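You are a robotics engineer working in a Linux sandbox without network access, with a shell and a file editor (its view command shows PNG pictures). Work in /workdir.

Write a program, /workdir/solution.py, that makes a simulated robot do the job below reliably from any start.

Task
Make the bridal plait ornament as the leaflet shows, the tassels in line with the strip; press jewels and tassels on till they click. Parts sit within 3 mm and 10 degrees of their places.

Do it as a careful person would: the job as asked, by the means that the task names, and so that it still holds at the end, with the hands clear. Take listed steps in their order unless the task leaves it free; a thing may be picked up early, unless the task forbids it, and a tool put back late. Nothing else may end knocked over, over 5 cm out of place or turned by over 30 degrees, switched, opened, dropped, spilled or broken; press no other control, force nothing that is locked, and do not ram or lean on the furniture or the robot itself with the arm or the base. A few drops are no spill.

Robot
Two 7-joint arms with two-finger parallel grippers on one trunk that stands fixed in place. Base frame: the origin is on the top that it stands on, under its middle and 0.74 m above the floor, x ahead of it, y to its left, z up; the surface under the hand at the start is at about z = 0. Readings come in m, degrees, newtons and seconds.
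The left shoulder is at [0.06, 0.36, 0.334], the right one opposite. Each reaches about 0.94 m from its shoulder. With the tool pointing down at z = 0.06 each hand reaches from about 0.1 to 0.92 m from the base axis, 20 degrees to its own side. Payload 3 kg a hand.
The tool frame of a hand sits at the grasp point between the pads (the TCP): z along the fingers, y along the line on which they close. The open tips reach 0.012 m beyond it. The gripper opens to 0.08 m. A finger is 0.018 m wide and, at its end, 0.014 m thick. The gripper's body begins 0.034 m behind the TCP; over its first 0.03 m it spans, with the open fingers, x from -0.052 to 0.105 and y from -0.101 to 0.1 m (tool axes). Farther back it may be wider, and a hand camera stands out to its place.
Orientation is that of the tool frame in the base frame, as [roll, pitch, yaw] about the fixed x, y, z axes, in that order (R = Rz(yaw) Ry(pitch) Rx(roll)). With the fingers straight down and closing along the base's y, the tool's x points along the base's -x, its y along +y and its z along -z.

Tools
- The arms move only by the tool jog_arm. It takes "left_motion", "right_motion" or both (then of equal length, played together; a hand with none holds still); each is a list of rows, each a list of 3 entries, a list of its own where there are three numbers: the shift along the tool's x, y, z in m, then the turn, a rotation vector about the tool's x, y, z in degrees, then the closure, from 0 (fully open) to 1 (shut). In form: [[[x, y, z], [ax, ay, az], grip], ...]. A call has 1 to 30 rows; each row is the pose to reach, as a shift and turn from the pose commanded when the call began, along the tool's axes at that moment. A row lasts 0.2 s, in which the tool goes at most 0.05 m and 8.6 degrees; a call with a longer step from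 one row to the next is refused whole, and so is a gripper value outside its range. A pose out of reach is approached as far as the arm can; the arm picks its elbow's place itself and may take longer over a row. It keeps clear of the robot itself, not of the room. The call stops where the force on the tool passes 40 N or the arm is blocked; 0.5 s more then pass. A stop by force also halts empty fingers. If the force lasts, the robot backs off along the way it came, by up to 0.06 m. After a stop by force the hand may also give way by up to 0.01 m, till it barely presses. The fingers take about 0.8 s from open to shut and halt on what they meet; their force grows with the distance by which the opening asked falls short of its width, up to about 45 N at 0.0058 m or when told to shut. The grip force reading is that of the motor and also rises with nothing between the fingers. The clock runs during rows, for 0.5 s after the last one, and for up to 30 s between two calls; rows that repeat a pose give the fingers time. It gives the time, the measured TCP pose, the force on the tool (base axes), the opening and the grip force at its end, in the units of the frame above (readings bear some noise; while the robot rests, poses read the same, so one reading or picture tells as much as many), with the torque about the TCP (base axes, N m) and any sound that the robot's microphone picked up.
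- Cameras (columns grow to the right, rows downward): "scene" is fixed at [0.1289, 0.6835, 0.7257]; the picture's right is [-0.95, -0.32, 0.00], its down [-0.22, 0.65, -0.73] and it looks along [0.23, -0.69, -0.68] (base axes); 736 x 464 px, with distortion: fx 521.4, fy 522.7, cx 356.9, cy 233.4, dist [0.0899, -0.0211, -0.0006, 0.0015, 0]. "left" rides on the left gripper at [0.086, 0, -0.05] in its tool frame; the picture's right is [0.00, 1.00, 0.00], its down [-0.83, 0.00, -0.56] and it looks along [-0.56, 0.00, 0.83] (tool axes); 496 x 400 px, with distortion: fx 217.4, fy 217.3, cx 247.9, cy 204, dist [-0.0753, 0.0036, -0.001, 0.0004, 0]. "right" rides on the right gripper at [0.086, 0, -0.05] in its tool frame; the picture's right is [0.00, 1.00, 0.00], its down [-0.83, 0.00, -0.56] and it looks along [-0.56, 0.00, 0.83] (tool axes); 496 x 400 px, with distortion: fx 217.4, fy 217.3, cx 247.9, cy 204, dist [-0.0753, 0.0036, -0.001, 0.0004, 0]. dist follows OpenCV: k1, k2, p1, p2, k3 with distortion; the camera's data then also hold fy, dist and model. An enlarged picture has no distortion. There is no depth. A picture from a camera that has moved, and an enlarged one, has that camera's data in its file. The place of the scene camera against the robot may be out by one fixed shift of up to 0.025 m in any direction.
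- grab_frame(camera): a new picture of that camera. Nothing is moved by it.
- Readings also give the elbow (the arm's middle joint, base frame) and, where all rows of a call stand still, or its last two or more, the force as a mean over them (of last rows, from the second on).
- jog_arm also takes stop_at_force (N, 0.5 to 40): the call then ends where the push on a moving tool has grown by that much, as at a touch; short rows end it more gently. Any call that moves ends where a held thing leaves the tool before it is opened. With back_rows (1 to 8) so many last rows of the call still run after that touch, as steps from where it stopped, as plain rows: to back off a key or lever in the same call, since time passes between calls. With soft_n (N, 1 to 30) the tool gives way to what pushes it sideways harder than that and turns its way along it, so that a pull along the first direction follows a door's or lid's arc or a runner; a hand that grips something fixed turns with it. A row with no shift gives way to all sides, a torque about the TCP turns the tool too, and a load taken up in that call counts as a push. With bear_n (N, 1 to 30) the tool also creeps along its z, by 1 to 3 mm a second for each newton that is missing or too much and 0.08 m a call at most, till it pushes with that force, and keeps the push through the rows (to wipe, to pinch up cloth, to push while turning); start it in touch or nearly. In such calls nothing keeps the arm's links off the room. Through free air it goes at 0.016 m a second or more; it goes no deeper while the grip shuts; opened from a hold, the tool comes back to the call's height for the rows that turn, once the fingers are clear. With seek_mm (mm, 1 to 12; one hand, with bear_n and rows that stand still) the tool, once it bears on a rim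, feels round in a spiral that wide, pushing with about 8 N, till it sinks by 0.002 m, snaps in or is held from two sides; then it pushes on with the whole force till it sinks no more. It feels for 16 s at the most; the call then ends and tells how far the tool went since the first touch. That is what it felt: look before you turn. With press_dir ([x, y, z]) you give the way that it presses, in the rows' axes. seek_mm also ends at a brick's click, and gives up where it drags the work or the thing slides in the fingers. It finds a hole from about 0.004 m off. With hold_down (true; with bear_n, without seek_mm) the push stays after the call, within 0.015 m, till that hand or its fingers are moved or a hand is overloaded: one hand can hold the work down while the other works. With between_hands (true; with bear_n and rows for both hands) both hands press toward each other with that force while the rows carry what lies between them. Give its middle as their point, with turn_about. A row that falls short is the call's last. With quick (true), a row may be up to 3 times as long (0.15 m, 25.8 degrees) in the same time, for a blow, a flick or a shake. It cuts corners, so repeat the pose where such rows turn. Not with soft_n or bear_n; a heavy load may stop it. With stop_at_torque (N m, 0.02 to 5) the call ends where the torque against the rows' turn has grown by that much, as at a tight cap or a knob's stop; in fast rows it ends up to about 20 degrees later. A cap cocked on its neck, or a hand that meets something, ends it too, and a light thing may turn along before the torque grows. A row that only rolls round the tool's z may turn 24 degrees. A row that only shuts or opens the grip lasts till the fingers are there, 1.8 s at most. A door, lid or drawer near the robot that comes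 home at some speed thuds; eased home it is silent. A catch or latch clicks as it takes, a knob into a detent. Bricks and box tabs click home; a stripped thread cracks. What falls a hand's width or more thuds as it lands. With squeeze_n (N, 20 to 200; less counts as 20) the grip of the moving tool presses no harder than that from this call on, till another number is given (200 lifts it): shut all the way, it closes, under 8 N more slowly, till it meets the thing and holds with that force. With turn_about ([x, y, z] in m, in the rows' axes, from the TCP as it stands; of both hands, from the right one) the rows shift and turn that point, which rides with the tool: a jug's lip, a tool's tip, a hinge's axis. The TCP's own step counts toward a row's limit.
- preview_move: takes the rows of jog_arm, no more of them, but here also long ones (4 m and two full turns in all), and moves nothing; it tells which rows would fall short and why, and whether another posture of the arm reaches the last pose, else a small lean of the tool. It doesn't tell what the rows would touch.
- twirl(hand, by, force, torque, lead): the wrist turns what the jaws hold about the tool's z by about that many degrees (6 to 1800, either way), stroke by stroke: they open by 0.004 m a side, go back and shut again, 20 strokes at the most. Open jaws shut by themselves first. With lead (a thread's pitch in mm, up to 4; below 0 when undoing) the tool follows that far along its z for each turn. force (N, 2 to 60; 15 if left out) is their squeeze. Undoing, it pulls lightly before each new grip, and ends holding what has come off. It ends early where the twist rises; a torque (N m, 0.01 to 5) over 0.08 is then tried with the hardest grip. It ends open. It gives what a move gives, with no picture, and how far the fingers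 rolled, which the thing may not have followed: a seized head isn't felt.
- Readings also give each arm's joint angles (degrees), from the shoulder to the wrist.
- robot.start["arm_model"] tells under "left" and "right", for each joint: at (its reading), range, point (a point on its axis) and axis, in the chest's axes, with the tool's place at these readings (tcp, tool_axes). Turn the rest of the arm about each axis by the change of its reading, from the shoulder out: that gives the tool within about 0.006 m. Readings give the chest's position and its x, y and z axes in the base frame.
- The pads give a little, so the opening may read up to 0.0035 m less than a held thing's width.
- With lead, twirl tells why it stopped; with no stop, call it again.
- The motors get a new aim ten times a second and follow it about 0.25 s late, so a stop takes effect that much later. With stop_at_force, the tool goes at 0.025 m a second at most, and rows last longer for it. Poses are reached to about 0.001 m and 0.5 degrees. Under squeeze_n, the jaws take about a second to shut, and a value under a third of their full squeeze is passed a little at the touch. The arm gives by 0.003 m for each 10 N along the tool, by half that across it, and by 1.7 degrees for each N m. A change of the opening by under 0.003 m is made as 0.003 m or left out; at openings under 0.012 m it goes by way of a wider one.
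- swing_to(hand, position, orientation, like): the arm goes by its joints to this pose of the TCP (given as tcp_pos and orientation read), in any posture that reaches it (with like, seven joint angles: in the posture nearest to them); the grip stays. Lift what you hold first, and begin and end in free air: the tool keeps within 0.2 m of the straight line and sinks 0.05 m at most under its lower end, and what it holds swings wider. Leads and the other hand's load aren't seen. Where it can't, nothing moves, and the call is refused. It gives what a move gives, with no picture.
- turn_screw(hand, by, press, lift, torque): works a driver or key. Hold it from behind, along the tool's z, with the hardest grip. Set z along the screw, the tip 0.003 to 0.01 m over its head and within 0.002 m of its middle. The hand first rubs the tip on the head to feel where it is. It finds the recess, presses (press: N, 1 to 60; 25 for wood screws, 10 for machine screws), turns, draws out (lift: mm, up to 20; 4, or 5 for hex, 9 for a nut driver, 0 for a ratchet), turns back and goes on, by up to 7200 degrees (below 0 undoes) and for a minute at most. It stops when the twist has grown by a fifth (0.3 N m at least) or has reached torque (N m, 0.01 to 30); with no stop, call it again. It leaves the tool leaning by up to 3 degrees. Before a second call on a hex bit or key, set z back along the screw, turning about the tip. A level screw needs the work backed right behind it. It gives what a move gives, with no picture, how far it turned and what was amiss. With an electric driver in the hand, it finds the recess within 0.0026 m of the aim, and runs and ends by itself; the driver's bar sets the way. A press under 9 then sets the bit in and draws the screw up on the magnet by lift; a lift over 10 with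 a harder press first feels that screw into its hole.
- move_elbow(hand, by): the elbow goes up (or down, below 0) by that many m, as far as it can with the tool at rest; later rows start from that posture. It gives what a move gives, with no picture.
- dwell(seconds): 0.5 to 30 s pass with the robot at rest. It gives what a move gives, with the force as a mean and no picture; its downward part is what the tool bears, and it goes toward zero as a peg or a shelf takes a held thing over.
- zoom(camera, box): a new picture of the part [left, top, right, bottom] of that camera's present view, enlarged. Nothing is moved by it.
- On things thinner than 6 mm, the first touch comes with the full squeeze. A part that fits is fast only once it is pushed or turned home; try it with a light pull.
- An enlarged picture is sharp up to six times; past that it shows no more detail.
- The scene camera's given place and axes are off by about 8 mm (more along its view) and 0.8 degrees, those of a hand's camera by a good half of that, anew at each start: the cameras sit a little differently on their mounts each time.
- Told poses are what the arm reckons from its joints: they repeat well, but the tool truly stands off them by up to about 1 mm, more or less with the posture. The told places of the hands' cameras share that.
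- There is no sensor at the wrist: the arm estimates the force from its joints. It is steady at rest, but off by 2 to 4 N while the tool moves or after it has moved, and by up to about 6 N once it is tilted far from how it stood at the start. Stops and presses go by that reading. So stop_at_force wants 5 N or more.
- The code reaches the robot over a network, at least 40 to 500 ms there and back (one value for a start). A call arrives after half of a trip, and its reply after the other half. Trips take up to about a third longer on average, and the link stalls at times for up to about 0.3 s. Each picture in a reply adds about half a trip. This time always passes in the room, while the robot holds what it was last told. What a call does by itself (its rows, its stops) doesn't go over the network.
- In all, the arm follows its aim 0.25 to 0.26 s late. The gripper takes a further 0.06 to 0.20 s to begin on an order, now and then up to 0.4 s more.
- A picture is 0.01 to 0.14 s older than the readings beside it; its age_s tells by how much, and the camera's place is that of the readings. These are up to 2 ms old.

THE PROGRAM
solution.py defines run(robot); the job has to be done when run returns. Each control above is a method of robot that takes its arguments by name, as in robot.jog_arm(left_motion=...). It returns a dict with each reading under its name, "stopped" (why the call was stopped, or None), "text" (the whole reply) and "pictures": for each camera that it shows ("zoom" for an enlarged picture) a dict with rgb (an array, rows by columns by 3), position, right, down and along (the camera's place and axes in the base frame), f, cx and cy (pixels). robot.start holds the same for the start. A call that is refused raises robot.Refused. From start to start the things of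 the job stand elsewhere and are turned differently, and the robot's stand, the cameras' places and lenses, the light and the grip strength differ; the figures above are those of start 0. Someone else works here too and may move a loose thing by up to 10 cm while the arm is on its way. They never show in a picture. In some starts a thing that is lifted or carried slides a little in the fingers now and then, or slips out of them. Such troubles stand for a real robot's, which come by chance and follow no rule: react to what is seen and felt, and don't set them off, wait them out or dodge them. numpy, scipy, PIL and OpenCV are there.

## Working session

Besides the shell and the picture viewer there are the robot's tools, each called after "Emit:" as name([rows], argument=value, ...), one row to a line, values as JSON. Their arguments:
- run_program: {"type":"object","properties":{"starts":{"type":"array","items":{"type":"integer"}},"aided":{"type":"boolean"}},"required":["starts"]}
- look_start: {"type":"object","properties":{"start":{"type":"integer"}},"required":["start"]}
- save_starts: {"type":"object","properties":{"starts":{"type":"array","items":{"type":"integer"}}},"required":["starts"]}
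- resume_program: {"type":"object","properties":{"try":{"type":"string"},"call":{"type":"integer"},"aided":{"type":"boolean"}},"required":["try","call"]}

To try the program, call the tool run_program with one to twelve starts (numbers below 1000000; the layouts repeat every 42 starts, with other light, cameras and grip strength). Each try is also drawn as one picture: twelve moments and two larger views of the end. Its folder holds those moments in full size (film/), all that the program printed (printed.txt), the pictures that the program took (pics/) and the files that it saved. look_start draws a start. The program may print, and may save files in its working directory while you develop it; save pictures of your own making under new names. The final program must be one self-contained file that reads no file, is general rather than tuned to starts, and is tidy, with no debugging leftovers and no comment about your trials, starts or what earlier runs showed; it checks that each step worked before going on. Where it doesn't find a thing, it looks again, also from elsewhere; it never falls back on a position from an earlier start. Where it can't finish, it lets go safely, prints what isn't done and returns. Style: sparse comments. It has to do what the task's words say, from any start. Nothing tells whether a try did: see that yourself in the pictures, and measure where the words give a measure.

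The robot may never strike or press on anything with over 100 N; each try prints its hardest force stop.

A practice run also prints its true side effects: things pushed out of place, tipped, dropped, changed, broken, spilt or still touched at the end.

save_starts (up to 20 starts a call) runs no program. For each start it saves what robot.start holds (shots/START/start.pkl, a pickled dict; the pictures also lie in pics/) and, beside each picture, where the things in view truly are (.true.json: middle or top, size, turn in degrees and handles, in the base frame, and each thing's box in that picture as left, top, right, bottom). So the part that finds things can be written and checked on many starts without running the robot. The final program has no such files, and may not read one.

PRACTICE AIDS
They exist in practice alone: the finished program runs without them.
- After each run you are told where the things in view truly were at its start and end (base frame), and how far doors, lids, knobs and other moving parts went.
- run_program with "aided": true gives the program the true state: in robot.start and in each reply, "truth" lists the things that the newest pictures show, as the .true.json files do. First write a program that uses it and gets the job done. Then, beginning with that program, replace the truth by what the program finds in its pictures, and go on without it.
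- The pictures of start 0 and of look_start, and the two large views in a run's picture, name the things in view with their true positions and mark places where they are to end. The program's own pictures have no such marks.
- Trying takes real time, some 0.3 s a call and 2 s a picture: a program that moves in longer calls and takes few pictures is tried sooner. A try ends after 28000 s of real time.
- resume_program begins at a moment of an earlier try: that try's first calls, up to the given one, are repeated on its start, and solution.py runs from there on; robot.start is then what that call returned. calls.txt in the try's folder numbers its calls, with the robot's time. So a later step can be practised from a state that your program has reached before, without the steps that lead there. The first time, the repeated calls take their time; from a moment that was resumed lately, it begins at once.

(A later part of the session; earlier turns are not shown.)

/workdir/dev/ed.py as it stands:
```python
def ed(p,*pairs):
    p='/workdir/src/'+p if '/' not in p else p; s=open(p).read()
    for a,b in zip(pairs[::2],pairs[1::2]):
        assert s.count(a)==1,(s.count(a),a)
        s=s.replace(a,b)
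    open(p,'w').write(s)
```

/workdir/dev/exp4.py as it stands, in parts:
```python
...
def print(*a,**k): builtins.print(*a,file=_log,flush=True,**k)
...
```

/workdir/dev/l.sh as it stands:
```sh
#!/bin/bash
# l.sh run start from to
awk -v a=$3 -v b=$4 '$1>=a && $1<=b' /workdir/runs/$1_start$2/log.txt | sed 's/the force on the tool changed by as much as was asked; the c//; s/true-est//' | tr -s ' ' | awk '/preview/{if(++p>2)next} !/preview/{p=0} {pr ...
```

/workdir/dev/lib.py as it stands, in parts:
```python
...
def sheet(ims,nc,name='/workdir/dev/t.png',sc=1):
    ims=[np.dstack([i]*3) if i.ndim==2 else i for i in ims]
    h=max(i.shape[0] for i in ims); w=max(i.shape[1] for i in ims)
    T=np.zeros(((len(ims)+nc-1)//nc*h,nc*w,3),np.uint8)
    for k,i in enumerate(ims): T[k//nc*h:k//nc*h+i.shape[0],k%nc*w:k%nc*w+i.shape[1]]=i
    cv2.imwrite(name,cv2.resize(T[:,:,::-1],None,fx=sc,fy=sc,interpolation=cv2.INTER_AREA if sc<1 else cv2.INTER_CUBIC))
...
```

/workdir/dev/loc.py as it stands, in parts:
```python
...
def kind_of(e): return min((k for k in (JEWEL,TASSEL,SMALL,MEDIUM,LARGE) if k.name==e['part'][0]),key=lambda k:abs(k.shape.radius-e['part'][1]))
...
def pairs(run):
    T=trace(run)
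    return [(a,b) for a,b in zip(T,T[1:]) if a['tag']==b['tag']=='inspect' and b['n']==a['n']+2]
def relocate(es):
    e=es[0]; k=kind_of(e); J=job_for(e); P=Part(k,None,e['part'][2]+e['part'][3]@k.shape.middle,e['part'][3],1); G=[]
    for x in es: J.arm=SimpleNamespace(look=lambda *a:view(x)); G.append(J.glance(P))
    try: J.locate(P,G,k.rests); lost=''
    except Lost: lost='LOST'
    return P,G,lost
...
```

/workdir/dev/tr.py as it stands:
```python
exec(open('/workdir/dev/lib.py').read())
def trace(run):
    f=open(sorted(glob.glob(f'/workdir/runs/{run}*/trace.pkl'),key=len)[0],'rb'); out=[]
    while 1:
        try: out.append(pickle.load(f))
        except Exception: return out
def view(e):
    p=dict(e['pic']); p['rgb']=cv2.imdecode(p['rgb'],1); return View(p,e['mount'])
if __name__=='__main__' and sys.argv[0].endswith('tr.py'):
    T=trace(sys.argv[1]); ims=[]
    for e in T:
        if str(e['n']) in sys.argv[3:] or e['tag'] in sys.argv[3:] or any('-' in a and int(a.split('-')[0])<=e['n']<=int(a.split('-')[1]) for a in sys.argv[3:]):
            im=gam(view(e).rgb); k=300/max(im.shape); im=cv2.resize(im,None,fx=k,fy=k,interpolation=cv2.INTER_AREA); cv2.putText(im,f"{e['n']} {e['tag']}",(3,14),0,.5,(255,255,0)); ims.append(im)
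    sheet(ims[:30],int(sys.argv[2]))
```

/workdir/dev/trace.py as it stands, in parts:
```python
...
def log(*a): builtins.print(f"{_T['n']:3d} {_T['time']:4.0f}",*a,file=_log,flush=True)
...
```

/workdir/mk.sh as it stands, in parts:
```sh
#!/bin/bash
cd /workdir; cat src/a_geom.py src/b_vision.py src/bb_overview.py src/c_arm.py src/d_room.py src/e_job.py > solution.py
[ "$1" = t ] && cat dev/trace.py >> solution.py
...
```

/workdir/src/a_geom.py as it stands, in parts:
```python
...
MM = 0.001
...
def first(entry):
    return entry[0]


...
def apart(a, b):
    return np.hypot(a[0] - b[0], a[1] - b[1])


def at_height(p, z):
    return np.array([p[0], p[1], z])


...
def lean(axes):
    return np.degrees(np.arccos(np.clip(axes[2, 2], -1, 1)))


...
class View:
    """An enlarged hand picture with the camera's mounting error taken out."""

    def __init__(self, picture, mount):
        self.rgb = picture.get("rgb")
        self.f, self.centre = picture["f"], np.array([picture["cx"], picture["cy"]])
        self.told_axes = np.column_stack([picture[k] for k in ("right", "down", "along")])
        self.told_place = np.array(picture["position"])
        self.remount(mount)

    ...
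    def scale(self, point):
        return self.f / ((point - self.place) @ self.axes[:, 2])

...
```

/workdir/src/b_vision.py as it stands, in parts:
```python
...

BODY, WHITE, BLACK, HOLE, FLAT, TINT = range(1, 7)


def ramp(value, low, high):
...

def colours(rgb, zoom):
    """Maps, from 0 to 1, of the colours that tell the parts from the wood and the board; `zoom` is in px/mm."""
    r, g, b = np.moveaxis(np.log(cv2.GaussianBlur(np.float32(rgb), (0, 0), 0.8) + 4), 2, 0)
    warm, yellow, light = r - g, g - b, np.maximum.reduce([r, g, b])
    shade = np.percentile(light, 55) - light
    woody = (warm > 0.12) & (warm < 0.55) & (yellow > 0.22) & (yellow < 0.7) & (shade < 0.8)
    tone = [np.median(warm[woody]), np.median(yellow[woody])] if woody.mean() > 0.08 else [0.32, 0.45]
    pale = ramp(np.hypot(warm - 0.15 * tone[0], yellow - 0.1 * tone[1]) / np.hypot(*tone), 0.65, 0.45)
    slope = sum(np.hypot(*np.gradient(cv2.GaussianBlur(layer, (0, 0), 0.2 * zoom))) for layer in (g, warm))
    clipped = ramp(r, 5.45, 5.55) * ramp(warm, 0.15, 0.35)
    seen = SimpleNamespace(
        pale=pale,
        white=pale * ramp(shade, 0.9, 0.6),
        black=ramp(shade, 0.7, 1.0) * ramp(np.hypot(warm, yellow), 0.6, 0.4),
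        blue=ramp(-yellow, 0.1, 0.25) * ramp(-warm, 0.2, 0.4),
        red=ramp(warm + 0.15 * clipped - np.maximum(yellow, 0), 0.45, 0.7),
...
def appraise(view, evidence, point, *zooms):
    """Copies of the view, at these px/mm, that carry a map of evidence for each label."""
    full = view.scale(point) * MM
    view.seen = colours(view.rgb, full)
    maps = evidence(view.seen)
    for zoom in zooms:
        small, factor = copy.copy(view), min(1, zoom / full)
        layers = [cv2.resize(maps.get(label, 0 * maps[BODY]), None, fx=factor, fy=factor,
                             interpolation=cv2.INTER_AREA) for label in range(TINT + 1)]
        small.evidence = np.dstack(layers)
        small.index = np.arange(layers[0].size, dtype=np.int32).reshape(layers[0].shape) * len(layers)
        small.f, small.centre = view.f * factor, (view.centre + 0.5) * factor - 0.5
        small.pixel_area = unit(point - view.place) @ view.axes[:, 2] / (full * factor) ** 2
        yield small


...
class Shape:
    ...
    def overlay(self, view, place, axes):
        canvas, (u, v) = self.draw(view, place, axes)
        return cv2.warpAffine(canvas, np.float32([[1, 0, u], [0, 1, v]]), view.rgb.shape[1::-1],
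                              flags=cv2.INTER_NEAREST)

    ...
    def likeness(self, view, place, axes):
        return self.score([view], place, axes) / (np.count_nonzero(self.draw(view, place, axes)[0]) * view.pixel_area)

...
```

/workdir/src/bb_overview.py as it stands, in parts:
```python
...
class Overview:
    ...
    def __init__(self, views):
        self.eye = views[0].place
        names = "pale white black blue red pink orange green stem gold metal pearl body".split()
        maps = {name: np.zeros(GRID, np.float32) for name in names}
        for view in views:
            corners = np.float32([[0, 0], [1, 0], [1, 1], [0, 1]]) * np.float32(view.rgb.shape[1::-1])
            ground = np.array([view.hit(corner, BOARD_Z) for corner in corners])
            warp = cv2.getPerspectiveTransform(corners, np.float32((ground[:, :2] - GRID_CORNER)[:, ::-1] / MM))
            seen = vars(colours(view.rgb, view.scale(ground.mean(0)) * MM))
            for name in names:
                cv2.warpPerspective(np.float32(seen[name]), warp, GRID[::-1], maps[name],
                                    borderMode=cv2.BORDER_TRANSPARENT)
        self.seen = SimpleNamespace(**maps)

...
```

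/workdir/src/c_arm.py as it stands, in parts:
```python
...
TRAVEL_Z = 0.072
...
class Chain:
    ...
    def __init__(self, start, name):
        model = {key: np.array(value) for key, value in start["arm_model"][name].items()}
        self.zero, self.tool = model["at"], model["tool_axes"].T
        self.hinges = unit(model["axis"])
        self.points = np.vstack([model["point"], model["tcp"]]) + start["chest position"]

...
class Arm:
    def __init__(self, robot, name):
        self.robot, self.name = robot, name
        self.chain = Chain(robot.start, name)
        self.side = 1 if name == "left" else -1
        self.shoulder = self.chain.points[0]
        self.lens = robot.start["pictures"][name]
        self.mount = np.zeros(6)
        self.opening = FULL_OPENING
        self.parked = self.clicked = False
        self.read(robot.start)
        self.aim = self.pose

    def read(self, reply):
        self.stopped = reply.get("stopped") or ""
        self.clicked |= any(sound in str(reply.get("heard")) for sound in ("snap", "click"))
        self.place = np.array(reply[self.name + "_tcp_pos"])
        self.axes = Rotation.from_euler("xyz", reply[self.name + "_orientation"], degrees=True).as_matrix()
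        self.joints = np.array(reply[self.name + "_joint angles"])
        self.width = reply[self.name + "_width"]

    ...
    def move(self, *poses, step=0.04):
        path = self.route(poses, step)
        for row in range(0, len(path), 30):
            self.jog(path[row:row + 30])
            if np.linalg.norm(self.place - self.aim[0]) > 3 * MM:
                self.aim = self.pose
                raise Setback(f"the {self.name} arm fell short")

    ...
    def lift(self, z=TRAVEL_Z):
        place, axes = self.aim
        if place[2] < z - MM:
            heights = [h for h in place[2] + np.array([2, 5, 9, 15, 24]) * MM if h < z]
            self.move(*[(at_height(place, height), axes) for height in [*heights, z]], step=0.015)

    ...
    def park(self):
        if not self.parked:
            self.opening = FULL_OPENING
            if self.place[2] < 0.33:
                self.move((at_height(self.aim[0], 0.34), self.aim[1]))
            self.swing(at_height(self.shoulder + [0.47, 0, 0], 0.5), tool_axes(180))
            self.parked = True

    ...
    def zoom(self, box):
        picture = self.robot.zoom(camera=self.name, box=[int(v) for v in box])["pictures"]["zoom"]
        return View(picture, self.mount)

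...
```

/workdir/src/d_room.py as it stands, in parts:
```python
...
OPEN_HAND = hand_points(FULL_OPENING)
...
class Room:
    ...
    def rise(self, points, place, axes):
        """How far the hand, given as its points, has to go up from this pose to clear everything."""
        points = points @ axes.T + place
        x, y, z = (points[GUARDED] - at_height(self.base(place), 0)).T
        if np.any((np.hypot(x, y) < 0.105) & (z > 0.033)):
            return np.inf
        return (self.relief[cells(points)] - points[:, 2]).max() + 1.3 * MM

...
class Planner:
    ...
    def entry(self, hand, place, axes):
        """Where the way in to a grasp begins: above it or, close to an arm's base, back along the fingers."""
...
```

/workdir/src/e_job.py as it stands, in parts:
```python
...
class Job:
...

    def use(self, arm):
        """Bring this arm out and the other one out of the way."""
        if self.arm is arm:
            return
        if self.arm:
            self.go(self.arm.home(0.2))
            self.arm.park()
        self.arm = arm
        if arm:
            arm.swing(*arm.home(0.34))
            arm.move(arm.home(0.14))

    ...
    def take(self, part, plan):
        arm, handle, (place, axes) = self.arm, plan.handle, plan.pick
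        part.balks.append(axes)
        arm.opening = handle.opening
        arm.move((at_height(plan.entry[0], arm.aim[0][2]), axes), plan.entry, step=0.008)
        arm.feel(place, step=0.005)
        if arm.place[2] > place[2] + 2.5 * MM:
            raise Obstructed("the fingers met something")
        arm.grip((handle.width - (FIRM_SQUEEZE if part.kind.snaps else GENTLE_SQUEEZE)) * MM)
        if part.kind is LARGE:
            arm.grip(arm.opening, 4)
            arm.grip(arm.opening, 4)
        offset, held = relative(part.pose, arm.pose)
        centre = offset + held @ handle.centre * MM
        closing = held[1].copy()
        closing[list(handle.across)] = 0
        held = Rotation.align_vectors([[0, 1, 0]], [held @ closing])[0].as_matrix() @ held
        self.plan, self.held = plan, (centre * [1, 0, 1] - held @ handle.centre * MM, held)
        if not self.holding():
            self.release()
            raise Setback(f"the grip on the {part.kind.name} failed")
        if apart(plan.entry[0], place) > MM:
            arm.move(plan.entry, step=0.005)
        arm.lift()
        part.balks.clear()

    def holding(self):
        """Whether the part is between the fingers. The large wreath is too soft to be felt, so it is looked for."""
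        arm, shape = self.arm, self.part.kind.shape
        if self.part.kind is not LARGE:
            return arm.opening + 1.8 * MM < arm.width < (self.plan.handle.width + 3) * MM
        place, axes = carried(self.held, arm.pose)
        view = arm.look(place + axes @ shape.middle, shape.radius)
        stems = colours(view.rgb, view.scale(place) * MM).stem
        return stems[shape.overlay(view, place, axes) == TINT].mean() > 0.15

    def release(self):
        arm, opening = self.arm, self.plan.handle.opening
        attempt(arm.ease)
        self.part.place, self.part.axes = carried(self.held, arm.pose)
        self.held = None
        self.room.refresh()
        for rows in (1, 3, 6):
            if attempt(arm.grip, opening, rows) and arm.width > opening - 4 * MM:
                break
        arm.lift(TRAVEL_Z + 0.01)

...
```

```bash
cd /workdir && python dev/sum.py 037 500
```

```text
##### 037_start13 545  749 END real 1166 cpu 68 MB 488 []
  red jewel 4 | 320:relay(w20 t-33>52); 337:relay(w20 t0>52)
  green jewel 5 | 376:relay(w20 t-33>52); 394:relay(w20 t0>52); 411:relay(w20 t0>0)
  red jewel 6 | stops=3
##### 037_start14 538  837 END real 1292 cpu 62 MB 487 []
  red jewel 4 | 333:relay(w20 t58>-33); 349:relay(w20 t42>-25); stops=3
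  red jewel 6 | 408:relay(w20 t-33>52); 423:relay(w20 t-15>52)
  tassel 1 | stops=3
  tassel 3 | 526:slide[-0.7, -1.1, 2.3]t4
##### 037_start4 450  660 END real 1042 cpu 47 MB 497 []
  green jewel 5 | stops=3
  red jewel 6 | stops=3
  tassel 3 | 415:relay(w68.5 t0>0); 430:LOC[-0.2, 2.0, -0.6] 0/1
##### 037_start58 528  699 END real 1107 cpu 59 MB 487 []
  white wreath 6 | 243:LOC[-1.8, -1.0, -0.0] 0/0
  green jewel 5 | 347:relay(w20 t52>-25)
  red jewel 6 | 401:relay(w20 t52>52)
  tassel 3 | 494:relay(w20 t-33>-33); stops=3
##### 037_start65 1532 1073 END real 1432 cpu 100 MB 489 ['green jewel on stud 3', 'red jewel on stud 4', 'green jewel on stud 5', 'red jewel on stud 6', 'tassel 1', 'tassel 2', 'tassel 3']
  red jewel 2 | stops=3
  green jewel 3 | 301:relay(w20 t-30>-25); 306:Setback the left arm fell short; 329:Setback no view of the jewel; 352:Setback no view of the jewel; 359:Setback no free way; 366:Setback no free way; 373:Setback no free way; 380:Setback no free way; 387:Setback no free way; 394:Setback no free way; 401:Setback no free way; 408:Setback no free way; 415:Setback no free way; 422:Setback no free way; 429:Setback no free way; 436:Setback no free way; 443:Setback no free way; 450:Setback no free way; 457:Setback no free 
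  red jewel 4 | 518:Setback no view of the jewel; 567:Setback no view of the jewel; 574:Setback no free way; 581:Setback no free way; 588:Setback no free way; 595:Setback no free way; 602:Setback no free way; 609:Setback no free way; 616:Setback no free way; 623:Setback no free way; 630:Setback no free way; 637:Setback no free way; 644:Setback no free way; 651:Setback no free way; 658:Setback no free way; 665:Setback no free way; 672:Setback no free way; 679:Setback no free way; 686:Setback no free way; 693:Set
  green jewel 5 | 740:Setback no view of the jewel; 747:Setback no free way; 754:Setback no free way; 761:Setback no free way; 768:Setback no free way; 775:Setback no free way; 782:Setback no free way; 789:Setback no free way; 796:Setback no free way; 803:Setback no free way; 810:Setback no free way; 817:Setback no free way; 824:Setback no free way; 831:Setback no free way; 838:Setback no free way; 845:Setback no free way; 852:Setback no free way; 859:Setback no free way; 866:Setback no free way; 873:Setback no f
  red jewel 6 | 926:Setback no view of the jewel; 979:Setback no view of the jewel; 986:Setback no free way; 993:Setback no free way; 1000:Setback no free way; 1007:Setback no free way; 1014:Setback no free way; 1021:Setback no free way; 1028:Setback no free way; 1035:Setback no free way; 1042:Setback no free way; 1049:Setback no free way; 1056:Setback no free way; 1063:Setback no free way; 1070:Setback no free way; 1077:Setback no free way; 1084:Setback no free way; 1091:Setback no free way; 1098:Setback no fr
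  tassel 1 | 1112:Setback no free way; 1119:Setback no free way; 1126:Setback no free way; 1133:Setback no free way; 1140:Setback no free way; 1147:Setback no free way; 1154:Setback no free way; 1161:Setback no free way; 1168:Setback no free way; 1175:Setback no free way; 1182:Setback no free way; 1189:Setback no free way; 1196:Setback no free way; 1203:Setback no free way; 1210:Setback no free way; 1217:Setback no free way; 1224:Setback no free way; 1231:Setback no free way; 1238:Setback no free way; 1245:S
  tassel 2 | 1252:Setback no free way; 1259:Setback no free way; 1266:Setback no free way; 1273:Setback no free way; 1280:Setback no free way; 1287:Setback no free way; 1294:Setback no free way; 1301:Setback no free way; 1308:Setback no free way; 1315:Setback no free way; 1322:Setback no free way; 1329:Setback no free way; 1336:Setback no free way; 1343:Setback no free way; 1350:Setback no free way; 1357:Setback no free way; 1364:Setback no free way; 1371:Setback no free way; 1378:Setback no free way; 1385:S
  tassel 3 | 1392:Setback no free way; 1399:Setback no free way; 1406:Setback no free way; 1413:Setback no free way; 1420:Setback no free way; 1427:Setback no free way; 1434:Setback no free way; 1441:Setback no free way; 1448:Setback no free way; 1455:Setback no free way; 1462:Setback no free way; 1469:Setback no free way; 1476:Setback no free way; 1483:Setback no free way; 1490:Setback no free way; 1497:Setback no free way; 1504:Setback no free way; 1511:Setback no free way; 1518:Setback no free way; 1525:S
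##### 037_start7 680 1042 END real 1453 cpu 142 MB 489 ['white wreath on stud 2', 'green jewel on stud 1', 'red jewel on stud 2', 'green jewel on stud 3', 'red jewel on stud 4', 'green jewel on stud 5', 'red jewel on 
  white wreath 2 | 135:Lost the wreath is not where it was; 146:Lost the wreath is not where it was; 157:Lost the wreath is not where it was; 168:Lost the wreath is not where it was; 179:Lost the wreath is not where it was; 190:Lost the wreath is not where it was; 201:Lost the wreath is not where it was; 212:Lost the wreath is not where it was; 223:Lost the wreath is not where it was; 234:Lost the wreath is not where it was; 245:Lost the wreath is not where it was; 256:LOC[3.1, 11.0, 13.0] 100/0; 256:Hemmed no way
  white wreath 4 | 348:Lost the wreath is not where it was; 369:Mishap the stud is not in sight; 397:Mishap the stud is not in sight; fits=3
  green jewel 1 | 497:relay(w38 t15>0); 515:Lost the wreath is not where it was; 526:Lost the jewel is not where it was; 537:Lost the wreath is not where it was; 552:Mishap stopped in row 5 (left hand): the force on the tool passed its ; 575:Obstructed the fingers met something; 590:Obstructed the fingers met something; 605:Obstructed the fingers met something; 625:Mishap the stud is not in sight; 649:Mishap the stud is not in sight; stops=7; fits=7
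```

```bash
cd /workdir && bash dev/l.sh 037 65 290 365; echo; bash dev/l.sh 037 7 100 146;  bash dev/l.sh 037 7 250 400 | grep -v stock | cut -c1-150
```

```text
290 437 == green jewel on stud 3 (real 660 cpu 33)
295 446 loc l green [ 167.2 -348.3 0. ] lean 0 yaw -12 | [ 0.8 0.3 -0.2] tilt 0 yaw 108.0
296 446 preview row 3, 4 (row 3: the arm is stretched; short by 0.001 m and 13.0 degrees; another posture of the arm reaches the last pose)
301 462 loc l green [ 167.2 -348.3 0. ] lean 0 yaw -12 | [ 0.8 0.3 -0.2] tilt 0 yaw 108.0
301 462 take 20.1 w20 [ 188. -326.6 16.5] h340 t-30 -> RELAY [ 281.4 -297.5 30.7] h0 t-25
304 469 holding False w13.3
304 469 release [ 188.5 -326.3 16.6] h340 t-30 j[ 67. 64. 11. 64. 14. 71. -134.]
306 472 SETBACK Setback the left arm fell short | [ -8.9 -26. -0.2] tilt 0 yaw 108.0
308 474 preview row 1 (row 1: the arm would meet the robot's body; short by 0.037 m and 0.0 degrees; another posture of the arm reaches the last pose)
309 474 preview row 1 (row 1: the arm would meet the robot's body; short by 0.094 m and 0.0 degrees; another posture of the arm reaches the last pose)
329 474 SETBACK Setback no view of the jewel | [ -8.9 -26. -0.2] tilt 0 yaw 108.0
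331 484 preview row 1 (row 1: the arm would meet the robot's body; short by 0.036 m and 0.0 degrees; another posture of the arm reaches the last pose)
332 484 preview row 1 (row 1: the arm would meet the robot's body; short by 0.094 m and 0.0 degrees; another posture of the arm reaches the last pose)
352 484 SETBACK Setback no view of the jewel | [ -8.9 -26. -0.2] tilt 0 yaw 108.0
354 495 preview row 1 (row 1: the arm would meet the robot's body; short by 0.036 m and 0.0 degrees; another posture of the arm reaches the last pose)
355 495 preview row 1 (row 1: the arm would meet the robot's body; short by 0.036 m and 0.0 degrees; another posture of the arm reaches the last pose)
359 495 SETBACK Setback no free way | [ -8.9 -26. -0.2] tilt 0 yaw 108.0
361 499 preview row 1 (row 1: the arm would meet the robot's body; short by 0.036 m and 0.0 degrees; another posture of the arm reaches the last pose)
362 499 preview row 1 (row 1: the arm would meet the robot's body; short by 0.036 m and 0.0 degrees; another posture of the arm reaches the last pose)

101 142 width 37.4 held [-0. -0. 9.2] pitch 0.2 yaw 28 j[ 34. 42. 22. 101. -22. 41. -143.]
104 147 pin origin [353.8 9.6]
106 152 release [353.6 125.7 32.5] h285 t0 j[ 55. 33. 3. 122. -4. 25. -43.]
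113 161 loc r orange [353.5 125.8 19. ] lean 0 yaw 2 | [-0.5 0.2 -0. ] tilt 0 yaw -40.0
113 161 == white wreath on stud 2 (real 200 cpu 14)
118 169 loc r white [448.3 1.7 22. ] lean 0 yaw 8 | [-0.3 0.3 -0. ] tilt 0 yaw 34.0
119 169 take 0.2 w38 [448.3 1.7 31. ] h210 t0 -> FIT [353.5 79.7 32.7] h255 t0
123 179 width 38.0 held [-0.2 -0. 8.6] pitch -0.1 yaw -158 j[ 55. 24. -11. 131. 10. 26. 6.]
126 182 pin origin [354. 9.4]
128 187 release [353.9 79. 33. ] h255 t-0 j[ 56. 29. -0. 130. 1. 21. -20.]
135 196 SETBACK Lost the wreath is not where it was | [ 0. 0.8 -5.5] tilt 0 yaw 80.0
141 200 stock ww(448,-82)1.22 wp(450,258)1.21 ww(450,87)1.19 wo(450,343)1.12 jN(185,-195)1.00 tN(338,302)0.98 tN(314,361)0.97 jr(188,91)0.92 jr(186,-263)0.89 tN(197,203)0.89 jr(186,-82)0.88 
146 210 SETBACK Lost the wreath is not where it was | [ 0.3 1.8 -3. ] tilt 0 yaw 80.0
256 346 loc r white [353.2 120. 13. ] lean 100 yaw -31 | [ 3.1 11. 13. ] tilt 0 yaw -40.0
256 346 SETBACK Hemmed no way to take the wreath | [ 3.1 11. 13. ] tilt 0 yaw -40.0
261 353 SETBACK Lost the jewel is not where it was | [-137.4 -69.3 -14. ] tilt 0 yaw 5.0
272 368 loc r white [353.6 121.3 10.2] lean 99 yaw -109 | [ 2.6 9.8 15.7] tilt 0 yaw -40.0
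272 368 SETBACK Hemmed no way to take the wreath | [ 2.6 9.8 15.7] tilt 0 yaw -40.0
278 379 SETBACK Lost the wreath is not where it was | [-1.5 0.3 0. ] tilt 0 yaw -90.0
289 395 SETBACK Lost the wreath is not where it was | [-0.2 2.4 -3. ] tilt 0 yaw 80.0
300 409 loc r green [348.4 114.3 28.7] lean 138 yaw 151 | [-165.2 -24.1 -16.3] tilt 0 yaw 5.0
300 409 SETBACK Hemmed no way to take the jewel | [-165.2 -24.1 -16.3] tilt 0 yaw 5.0
305 415 loc r white [354.9 124. 8.3] lean 102 yaw 2 | [-1.5 7.9 18. ] tilt 0 yaw -40.0
305 415 SETBACK Hemmed no way to take the wreath | [-1.5 7.9 18. ] tilt 0 yaw -40.0
310 425 loc r white [431.3 92.5 59.9] lean 68 yaw 19 | [ 22.1 -6.9 -34.1] tilt 0 yaw -90.0
314 431 SETBACK Lost the wreath is not where it was | [ 22.1 -6.9 -34.1] tilt 0 yaw -90.0
314 431 == pink wreath on stud 3 (real 554 cpu 79)
325 448 loc r pink [448.6 256.4 22. ] lean 0 yaw -12 | [-0.6 0.6 -0. ] tilt 0 yaw 3.0
326 448 take 0.1 w47 [448.6 256.4 31. ] h300 t0 -> FIT [353.9 28.8 32.7] h285 t0
330 458 width 46.6 held [-0.1 -0. 9.4] pitch 0.2 yaw -48 j[ 41. 53. 22. 80. -23. 51. -50.]
333 461 pin origin [353.5 9.8]
335 466 release [352.7 28.6 32.4] h285 t-0 j[ 31. 27. 18. 137. -26. 19. -34.]
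343 476 loc r pink [353. 28.8 19. ] lean 0 yaw -4 | [-1. 0.2 -0. ] tilt 0 yaw -12.0
343 476 == white wreath on stud 4 (real 609 cpu 83)
348 486 SETBACK Lost the wreath is not where it was | [ 0.1 -1.4 0. ] tilt 0 yaw -28.0
359 501 loc r white [448. -83.1 22. ] lean 0 yaw 16 | [ 0. 0.1 -0. ] tilt 0 yaw -28.0
362 505 loc r white [448.1 -83.3 22. ] lean 0 yaw 24 | [-0.1 0.3 -0. ] tilt 0 yaw -28.0
362 505 take 0.3 w47 [448. -83.1 31. ] h210 t0 -> FIT [353.6 -25.8 32.7] h255 t0
366 514 width 46.1 held [-0.9 0. 8.7] pitch 0.1 yaw -174 j[ 30. 18. 5. 142. -4. 21. 9.]
369 518 SETBACK Mishap the stud is not in sight | [-96.1 112.3 -3. ] tilt 0 yaw -12.0
373 531 release [ 449.3 -326.5 15.4] h210 t15 j[ 14. 22. -7. 146. -8. 26. -16.]
386 554 loc r white [ 448.5 -325.7 0. ] lean 0 yaw -3 | [-0.5 0.7 -0.1] tilt 0 yaw -28.0
389 559 loc r white [ 448.4 -325.7 0. ] lean 0 yaw -3 | [-0.4 0.7 -0. ] tilt 0 yaw -28.0
389 559 take 3.7 w47 [ 448.5 -325.7 13.7] h210 t0 -> FIT [353.6 -25.8 32.7] h255 t0
393 568 width 46.3 held [-0.9 0. 13.3] pitch 0.1 yaw -147 j[ 10. 9. -4. 157. 3. 14. -27.]
397 578 SETBACK Mishap the stud is not in sight | [-96.4 354.7 19. ] tilt 0 yaw -12.0
400 585 release [279.5 -1.8 25.7] h270 t0 j[ 44. 22. 10. 149. -22. 10. -16.]
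```

```bash
cd /workdir && python dev/loc.py 037_start7 wreath 133 346 254
```

```text
037_start7 133 LOST [ 0.   0.8 -5.5] lean 0/0 [-0.54, 0.55] 0.5s
037_start7 254  [ 3.1 11.  13. ] lean 100/0 [0.35, 0.4] 0.4s
037_start7 346 LOST [ 0.1 -1.4  0. ] lean 0/0 [0.73, 0.2] 0.6s
```

View /workdir/dev/t.png

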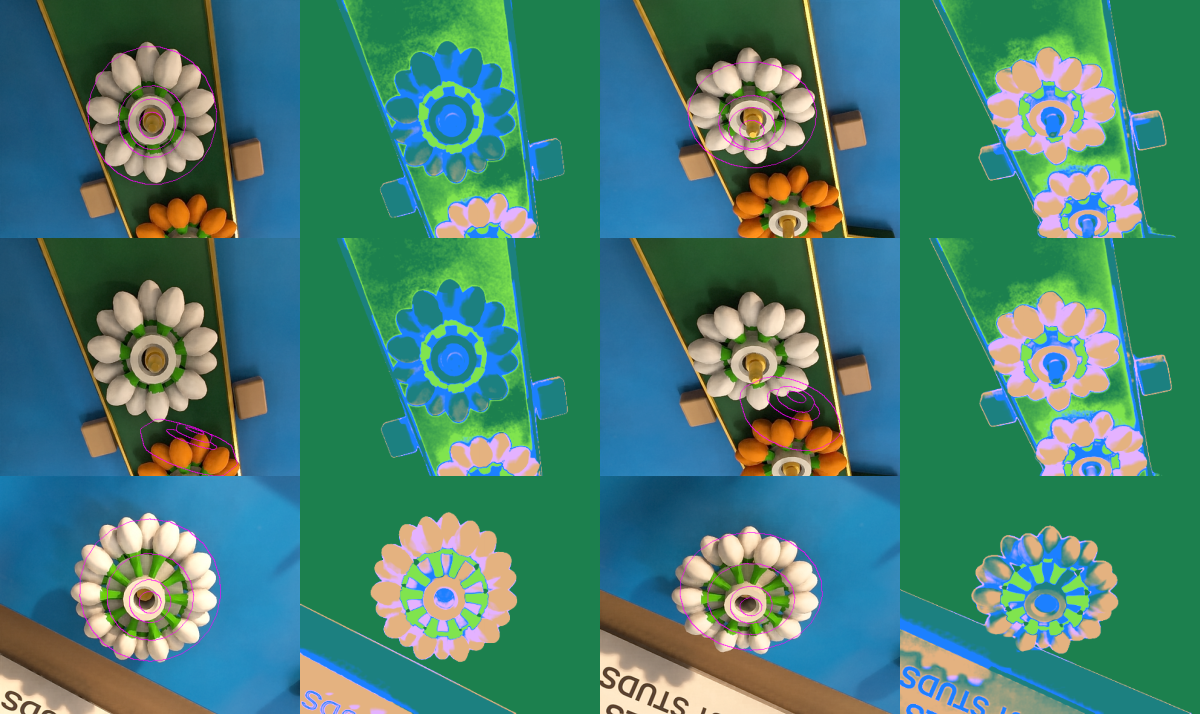

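```bash
cd /workdir && bash dev/l.sh 037 7 488 556 | grep -v stock | cut -c1-150; python dev/tr.py 037_start7 6 492-552 >/dev/null
```

```text
489 731 loc l white [ 351.9 -148.8 19. ] lean 0 yaw -16 | [ 1.1 -0.2 -0. ] tilt 0 yaw -120.0
489 731 == green jewel on stud 1 (real 968 cpu 103)
494 737 loc l white [352.1 125.6 19. ] lean 0 yaw 5 | [ 0.9 0.4 -0. ] tilt 0 yaw -40.0
497 742 loc l white [352.2 125.7 19. ] lean 0 yaw -0 | [ 0.8 0.3 -0. ] tilt 0 yaw -40.0
497 742 take 8.2 w38 [352.1 124.1 30.4] h90 t15 -> RELAY [269.9 24.9 27.6] h60 t0
501 752 width 40.1 held [-1.4 0. 11. ] pitch 15.2 yaw 90 j[ 51. 10. -10. 153. -20. 29. -30.]
504 758 stop [269.9 25. 34.5] [-0.2, -1.2, -2.1]
508 766 stop [258.9 -3.2 31. ] [-1.2, -0.8, 1.1]
508 766 release [258.9 -3.2 31. ] h90 t-0 j[ 57. 20. 3. 151. -6. 9. -24.]
515 775 SETBACK Lost the wreath is not where it was | [ -92.4 -120.2 18.7] tilt 6 yaw -43.0
526 788 SETBACK Lost the jewel is not where it was | [-165.2 -24.1 -16.3] tilt 0 yaw 5.0
537 803 SETBACK Lost the wreath is not where it was | [ -96.5 -122.1 21. ] tilt 6 yaw -43.0
549 819 loc l green [189.1 1.5 0. ] lean 0 yaw 6 | [ 0.9 0.5 -0.2] tilt 0 yaw -54.0
550 819 take 1.6 w20 [189.1 1.5 13.7] h30 t0 -> FIT [350.9 126.1 44.5] h75 t0
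552 826 stop the force on the tool passed its limit at 40 N (the readings [189.5 1. 24.2] [-0.7, -1.5, -0.1]
552 826 SETBACK Mishap stopped in row 5 (left hand): the force on the tool passed its limit at 40 N (the readings are from after the | [ 0.9 0.5 -0.2]
```

```bash
cd /workdir && cat dev/tr.py; cat > dev/tone.py <<'E'
import sys; B=sys.argv[1:]; sys.argv=['x']
exec(open('/workdir/dev/loc.py').read())
def wy(rgb):
    r,g,b=np.moveaxis(np.log(cv2.GaussianBlur(np.float32(rgb),(0,0),0.8)+4),2,0); return np.dstack([r-g,g-b,np.maximum.reduce([r,g,b])])
done=set()
for f in sorted((f for b in B for f in glob.glob(f'/workdir/runs/{b}*/trace.pkl')),reverse=True):
    run=f.split('/')[3]; s=run.split('start')[1]
    if s in done: continue
    T=trace(run)
    if len(T)<60: continue
    done.add(s)
    for arm,tiles in (('left',T[:6]),('right',T[6:12])):
        c=np.vstack([wy(view(e).rgb)[::4,::4].reshape(-1,3) for e in tiles])
        wood=c[(c[:,0]>.1)&(c[:,0]<.65)&(c[:,1]>.15)&(c[:,1]<.9)]; blue=c[(c[:,0]<-.3)&(c[:,1]<-.1)]
        W=[]
        for e in T:
            if e['arm']==arm and e['tag']=='inspect' and e['part'][0]=='wreath':
                v=view(e); k=kind_of(e); t=min((t for t in e['truth'] if 'wreath' in t['name']),key=lambda t:np.linalg.norm(t['centre']-e['part'][2]),default=None)
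                if not t: continue
                m=k.shape.overlay(v,t['centre']-k.shape.middle,np.eye(3))==WHITE; x=wy(v.rgb)[m]
                if len(x)>100: W.append(np.median(x[x[:,2]>=np.median(x[:,2])],0))
        W=np.array(W)
        print(s,arm[0],'wood',np.median(wood,0),np.ptp(np.percentile(wood[:,:2],[5,95],axis=0),axis=0),'blue',np.median(blue,0)[:2],*(['white',np.percentile(W[:,:2],10,axis=0),np.percentile(W[:,:2],90,axis=0)] if len(W)>3 else []),flush=True)
E
python dev/tone.py 03 | tr -s ' '
```

```text
exec(open('/workdir/dev/lib.py').read())
def trace(run):
    f=open(sorted(glob.glob(f'/workdir/runs/{run}*/trace.pkl'),key=len)[0],'rb'); out=[]
    while 1:
        try: out.append(pickle.load(f))
        except Exception: return out
def view(e):
    p=dict(e['pic']); p['rgb']=cv2.imdecode(p['rgb'],1); return View(p,e['mount'])
if __name__=='__main__' and sys.argv[0].endswith('tr.py'):
    T=trace(sys.argv[1]); ims=[]
    for e in T:
        if str(e['n']) in sys.argv[3:] or e['tag'] in sys.argv[3:] or any('-' in a and int(a.split('-')[0])<=e['n']<=int(a.split('-')[1]) for a in sys.argv[3:]):
            im=gam(view(e).rgb); k=300/max(im.shape); im=cv2.resize(im,None,fx=k,fy=k,interpolation=cv2.INTER_AREA); cv2.putText(im,f"{e['n']} {e['tag']}",(3,14),0,.5,(255,255,0)); ims.append(im)
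    sheet(ims[:30],int(sys.argv[2]))
7 l wood [0.32 0.5 5.06] [0.21 0.34] blue [-1.46 -0.56] white [0.02 0.08] [0.06 0.14]
7 r wood [0.43 0.64 5.02] [0.36 0.6 ] blue [-1.25 -0.44] white [0.11 0.18] [0.15 0.23]
65 l wood [0.36 0.57 4.83] [0.24 0.47] blue [-1.47 -0.52] white [0.07 0.16] [0.08 0.21]
65 r wood [0.34 0.61 4.65] [0.2 0.4] blue [-1.37 -0.5 ] white [0.04 0.19] [0.06 0.21]
58 l wood [0.29 0.46 5.09] [0.15 0.23] blue [-1.46 -0.57] white [0.01 0.05] [0.02 0.08]
58 r wood [0.28 0.48 5.02] [0.1 0.18] blue [-1.38 -0.56] white [-0.01 0.07] [-0. 0.08]
4 l wood [0.34 0.5 4.84] [0.15 0.29] blue [-1.51 -0.59] white [0.04 0.09] [0.06 0.12]
4 r wood [0.27 0.48 4.54] [0.09 0.19] blue [-1.52 -0.62] white [-0.02 0.07] [-0. 0.1]
14 l wood [0.28 0.42 5.14] [0.17 0.24] blue [-1.51 -0.61] white [0.01 0.02] [0.01 0.04]
14 r wood [0.32 0.46 4.84] [0.12 0.19] blue [-1.43 -0.59] white [0.03 0.05] [0.03 0.07]
13 l wood [0.29 0.44 5.02] [0.14 0.24] blue [-1.51 -0.62] white [0. 0.04] [0.01 0.06]
13 r wood [0.34 0.49 4.91] [0.1 0.19] blue [-1.34 -0.58] white [0.05 0.08] [0.06 0.11]
40 l wood [0.32 0.5 5.28] [0.23 0.27] blue [-1.4 -0.55] white [0. 0.] [0.03 0.1 ]
40 r wood [0.33 0.53 5.08] [0.13 0.23] blue [-1.34 -0.53] white [0.03 0.1 ] [0.07 0.17]
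27 l wood [0.31 0.48 4.67] [0.14 0.26] blue [-1.6 -0.62] white [0.02 0.07] [0.03 0.09]
27 r wood [0.33 0.48 4.67] [0.1 0.21] blue [-1.46 -0.61] white [0.04 0.08] [0.04 0.09]
17 l wood [0.33 0.48 4.78] [0.13 0.25] blue [-1.51 -0.61] white [0.04 0.07] [0.05 0.1 ]
17 r wood [0.3 0.47 4.66] [0.1 0.2] blue [-1.44 -0.63] white [-0. 0.04] [0.03 0.09]
52 l wood [0.34 0.48 5.09] [0.14 0.21] blue [-1.37 -0.56] white [0.06 0.08] [0.07 0.11]
52 r wood [0.26 0.48 4.75] [0.1 0.18] blue [-1.44 -0.6 ] white [-0.03 0.06] [-0.02 0.08]
30 l wood [0.39 0.56 5.19] [0.34 0.55] blue [-1.33 -0.51] white [0.1 0.15] [0.12 0.18]
30 r wood [0.35 0.56 4.88] [0.27 0.48] blue [-1.32 -0.54] white [0.05 0.12] [0.07 0.16]
22 l wood [0.32 0.46 4.86] [0.18 0.28] blue [-1.55 -0.63] white [0.03 0.05] [0.06 0.1 ]
22 r wood [0.35 0.5 4.87] [0.17 0.27] blue [-1.44 -0.59] white [0.03 0.08] [0.06 0.11]
2 l wood [0.18 0.37 5.04] [0.12 0.21] blue [-1.61 -0.65] white [-0.09 -0.01] [-0.09 0.01]
2 r wood [0.27 0.44 4.67] [0.09 0.18] blue [-1.53 -0.64] white [-0.02 0.02] [-0.01 0.06]
12 l wood [0.34 0.48 4.97] [0.13 0.22] blue [-1.38 -0.58] white [0.06 0.08] [0.07 0.1 ]
12 r wood [0.33 0.49 4.66] [0.1 0.19] blue [-1.41 -0.6 ] white [0.03 0.07] [0.04 0.09]
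11 l wood [0.34 0.49 4.95] [0.18 0.31] blue [-1.47 -0.6 ] white [0.03 0.08] [0.07 0.1 ]
11 r wood [0.35 0.5 4.63] [0.1 0.22] blue [-1.4 -0.61] white [0.06 0.08] [0.1 0.14]
```

```bash
cd /workdir && cp -r src bak/src3 && python - <<'E'
exec(open('dev/ed.py').read())
ed('a_geom.py','''    def __init__(self, picture, mount):
        self.rgb = picture.get("rgb")
''','''    def __init__(self, picture, mount, cast=(0, 0)):
        self.rgb, self.cast = picture["rgb"], cast
''')
ed('b_vision.py','''def colours(rgb, zoom):
    """Maps, from 0 to 1, of the colours that tell the parts from the wood and the board; `zoom` is in px/mm."""
    r, g, b = np.moveaxis(np.log(cv2.GaussianBlur(np.float32(rgb), (0, 0), 0.8) + 4), 2, 0)
    warm, yellow, light = r - g, g - b, np.maximum.reduce([r, g, b])
    shade = np.percentile(light, 55) - light
    woody = (warm > 0.12) & (warm < 0.55) & (yellow > 0.22) & (yellow < 0.7) & (shade < 0.8)
    tone = [np.median(warm[woody]), np.median(yellow[woody])] if woody.mean() > 0.08 else [0.32, 0.45]
''','''def log_channels(view):
    return np.moveaxis(np.log(cv2.GaussianBlur(np.float32(view.rgb), (0, 0), 0.8) + 4), 2, 0)


def colour_cast(views):
    """How much warmer and yellower than usual the table's wood looks in these pictures."""
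    warm, yellow = np.hstack([-np.diff(log_channels(view)[:, ::4, ::4].reshape(3, -1), axis=0) for view in views])
    woody = (warm > 0.08) & (warm < 0.65) & (yellow > 0.25) & (yellow < 0.9)
    return [float(np.median(layer[woody])) - usual for layer, usual in zip((warm, yellow), WOOD)]


def colours(view, point):
    """Maps, from 0 to 1, of the colours that tell parts as far off as the point from the wood and the board."""
    (r, g, b), zoom = log_channels(view), view.scale(point) * MM
    warm, yellow, light = r - g - view.cast[0], g - b - view.cast[1], np.maximum.reduce([r, g, b])
    shade = np.percentile(light, 55) - light
    woody = (warm > 0.16) & (warm < 0.55) & (yellow > 0.26) & (yellow < 0.7) & (shade < 0.8)
    tone = [np.median(warm[woody]), np.median(yellow[woody])] if woody.mean() > 0.08 else WOOD
''',
'''= range(1, 7)
''','''= range(1, 7)
WOOD = (0.32, 0.47)
''',
'view.seen = colours(view.rgb, full)','view.seen = colours(view, point)')
ed('bb_overview.py','colours(view.rgb, view.scale(ground.mean(0)) * MM)','colours(view, ground.mean(0))')
ed('c_arm.py','self.mount = np.zeros(6)','self.mount, self.cast = np.zeros(6), (0, 0)','return View(picture, self.mount)','return View(picture, self.mount, self.cast)')
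ed('e_job.py','colours(view.rgb, view.scale(place) * MM).stem','colours(view, place).stem',
'''            arm.park()
        return views''','''            arm.cast = colour_cast(views[-1])
            for view in views[-1]:
                view.cast = arm.cast
            arm.park()
        return views''',
'''    def use(self, arm):''','''    def withdraw(self, z=TRAVEL_Z):
        """Lift the hand. Close to an arm's base it has to back out along the fingers first."""
        arm, (place, axes) = self.arm, self.arm.aim
        while place[2] < z and self.room.rise(OPEN_HAND, at_height(place, z), axes) == np.inf:
            place = place - 6 * MM * axes[:, 2]
        if apart(place, arm.aim[0]) > MM:
            arm.move((place, axes), step=0.005)
        arm.lift(z)

    def use(self, arm):''',
'''        if apart(plan.entry[0], place) > MM:
            arm.move(plan.entry, step=0.005)
        arm.lift()
''','''        self.withdraw()
''',
'arm.lift(TRAVEL_Z + 0.01)','self.withdraw(TRAVEL_Z + 0.01)',
'''        if self.arm:
            self.arm.lift()''','''        if self.arm:
            self.withdraw()''')
ed('dev/tr.py','''        except Exception: return out
''','''        except Exception: return casts(out)
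def casts(T):
    if len(T)>=12:
        C={T[i]['arm']:colour_cast([view(e) for e in T[i:i+6]]) for i in (0,6)}
        for e in T: e['cast']=C[e['arm']]
    return T
''',"View(p,e['mount'])","View(p,e['mount'],e.get('cast',(0,0)))")
ed('dev/ov3.py',"    M={e","    casts(T); M={e")
E
cat > dev/locall.py <<'E'
import sys; B=sys.argv[1:]; sys.argv=['x']
exec(open('/workdir/dev/loc.py').read())
done=set(); S={}; part=int(B[0])
for f in sorted((f for b in B[1:] for f in glob.glob(f'/workdir/runs/{b}*/trace.pkl')),reverse=True):
    run=f.split('/')[3]; s=run.split('start')[1]
    if s in done: continue
    done.add(s)
    if len(done)%2!=part: continue
    seen={}
    for es in pairs(run):
        e=es[0]; k=kind_of(e); mid=e['part'][2]+e['part'][3]@k.shape.middle
        t=min((t for t in e['truth'] if k.name in t['name']),key=lambda t:np.linalg.norm(t['centre']-mid),default=None)
        real=t and apart(t['centre'],mid)<.02; key=tuple(np.round(t['centre'] if real else mid,2))
        seen[key]=seen.get(key,0)+1
        if seen[key]>2: continue
        P,G,lost=relocate(es); lk=min(float(k.shape.likeness(g[2],P.place,P.axes)) for g in G)
        if not real:
            if not lost: print(run,e['n'],k.name,'FALSE',(P.middle*1000).round(),f"{lk:.2f}",t and ((t['centre']-P.middle)*1000).round(),flush=True)
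            continue
        err=(t['centre']-P.middle)*1000
        if lost or abs(err).max()>1.7 or abs(lean(P.axes)-t['tilt'])>9: print(run,e['n'],k.name,lost,err.round(1),f"lean {lean(P.axes):.0f}/{t['tilt']} {lk:.2f}",flush=True)
        else: S.setdefault(k.name,[]).append(lk)
for k,v in S.items(): print(k,len(v),np.percentile(v,[0,2,10,50]))
E
(python dev/locall.py 0 03 02 > /tmp/a.txt 2>&1 &  python dev/locall.py 1 03 02 > /tmp/b.txt 2>&1; wait); cat /tmp/a.txt /tmp/b.txt | tr -s ' '
```

```text
037_start65 216 wreath [ 14.5 -5.4 -30.4] lean 47/0 0.43
037_start4 428 tassel [-0.2 2. -0.6] lean 0/1 0.91
030_start52 288 jewel [ 0.1 -4.3 -7.9] lean 148/90 0.73
030_start12 393 tassel FALSE [271. 160. 23.] 0.73 [ 0. -0. -1.]
wreath 143 [0.69 0.71 0.75 0.8 ]
jewel 90 [0.74 0.81 0.93 1.04]
tassel 42 [0.71 0.79 0.81 0.89]
037_start7 276 wreath LOST [-1.5 0.3 0. ] lean 0/0 0.79
037_start7 298 jewel FALSE [352. 116. 23.] 0.68 [-164. -25. -16.]
037_start7 308 wreath LOST [-0.7 0.9 0. ] lean 0/0 0.78
037_start58 241 wreath [-1.7 -1. -0. ] lean 0/0 0.82
037_start58 368 jewel [-1.7 -1.3 -0.2] lean 0/0 0.91
032_start40 399 tassel LOST [-1.8 -9.5 13. ] lean 0/1 0.02
032_start40 410 tassel LOST [-0.8 -6. 13. ] lean 0/1 0.09
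030_start30 437 tassel [ 0.3 -0.4 -6.1] lean 0/1 0.87
030_start2 460 tassel [0.8 0.4 1.9] lean 125/108 0.83
030_start2 481 tassel [0.7 0.2 0.2] lean 117/108 0.92
027_start3 367 jewel LOST [-1.2 -3.4 -2. ] lean 0/0 -1.25
027_start3 483 tassel [-0.2 -1. -0.6] lean 67/108 0.87
027_start23 375 wreath [ 2. -0.1 -0. ] lean 0/0 0.79
027_start23 441 jewel [ 2.1 -0.5 -0.2] lean 0/0 1.02
027_start15 118 wreath [ 0.5 -1.8 -0. ] lean 0/0 0.87
025_start6 154 wreath [ 1.8 -0.9 -0. ] lean 0/0 0.75
025_start6 492 tassel [ 0.8 -0.2 -0.4] lean 89/108 0.92
025_start6 529 tassel [ 1.2 -1. 0.8] lean 121/108 0.85
025_start6 547 tassel [ 0.8 -0.1 0.6] lean 123/108 0.87
025_start6 566 tassel [ 1.3 -0.4 0.1] lean 93/72 0.85
025_start6 607 tassel [ 1.8 0.1 -0.6] lean 0/1 0.84
wreath 159 [0.53 0.65 0.71 0.8 ]
jewel 88 [0.68 0.77 0.9 1.03]
tassel 51 [0.65 0.68 0.79 0.89]
```

```bash
cd /workdir && cat > /tmp/x.py <<'E'
import sys; sys.argv=['x']
exec(open('/workdir/dev/loc.py').read())
ims=[]
for run,n in (('037_start65',216),('030_start52',288),('030_start30',437),('027_start3',367),('037_start7',276)):
    es=[p for p in pairs(run) if p[0]['n']==n][0]; P,G,lost=relocate(es); print(run,n,lost,P.kind.shape.radius,es[0]['part'][2]*1000)
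    for g in G:
        im=overlay(g[0],P.kind.shape,P.place,P.axes); k=280/max(im.shape); ims.append(cv2.resize(im,None,fx=k,fy=k,interpolation=cv2.INTER_AREA))
        ims.append(cv2.resize(np.uint8(np.clip(g[2].evidence[...,[BODY,TINT,HOLE]]*100+128,0,255)),ims[-1].shape[1::-1]))
sheet(ims,4)
E
python /tmp/x.py; bash dev/l.sh 037 65 205 235
```

```text
037_start65 216  0.02830534401840049 [449.58 -63.76  21.95]
030_start52 288  0.01232233744059949 [271.18  -0.34  31.72]
030_start30 437  0.03584428127330774 [212.94 371.23  -1.6 ]
027_start3 367 LOST 0.01232233744059949 [260.16 315.44  13.8 ]
037_start7 276 LOST 0.02830534401840049 [449.53  86.7   21.95]
206 292 release [ 351.6 -235.4 32.4] h90 t0 j[ 58. 45. 6. 99. -7. 37. -22.]
213 300 loc l orange [ 351.4 -235.5 19. ] lean 0 yaw -1 | [ 0.6 0.5 -0. ] tilt 0 yaw -104.0
213 300 == white wreath on stud 6 (real 413 cpu 26)
218 308 loc l white [447.2 -63.7 22. ] lean 0 yaw -1 | [ 0.8 0.7 -0. ] tilt 0 yaw -90.0
219 308 take 1.5 w56 [447.2 -63.7 31. ] h150 t0 -> FIT [ 352. -299.4 32.7] h60 t0
223 316 stop the held thing left the tool; the commanded pose is now the [446.8 -63.8 30.8] [-0.1, 1.1, -2.2]
225 318 holding True w52.2
226 321 width 52.2 held [-0.4 0. 8.8] pitch 0.1 yaw 151 j[ 54. 29. -6. 122. 6. 30. 14.]
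227 321 holding True w52.2
230 326 pin origin [ 352.3 -140. ]
232 330 release [ 352.2 -298.6 32.4] h60 t0 j[ 57. 55. 12. 81. -13. 46. -47.]
```

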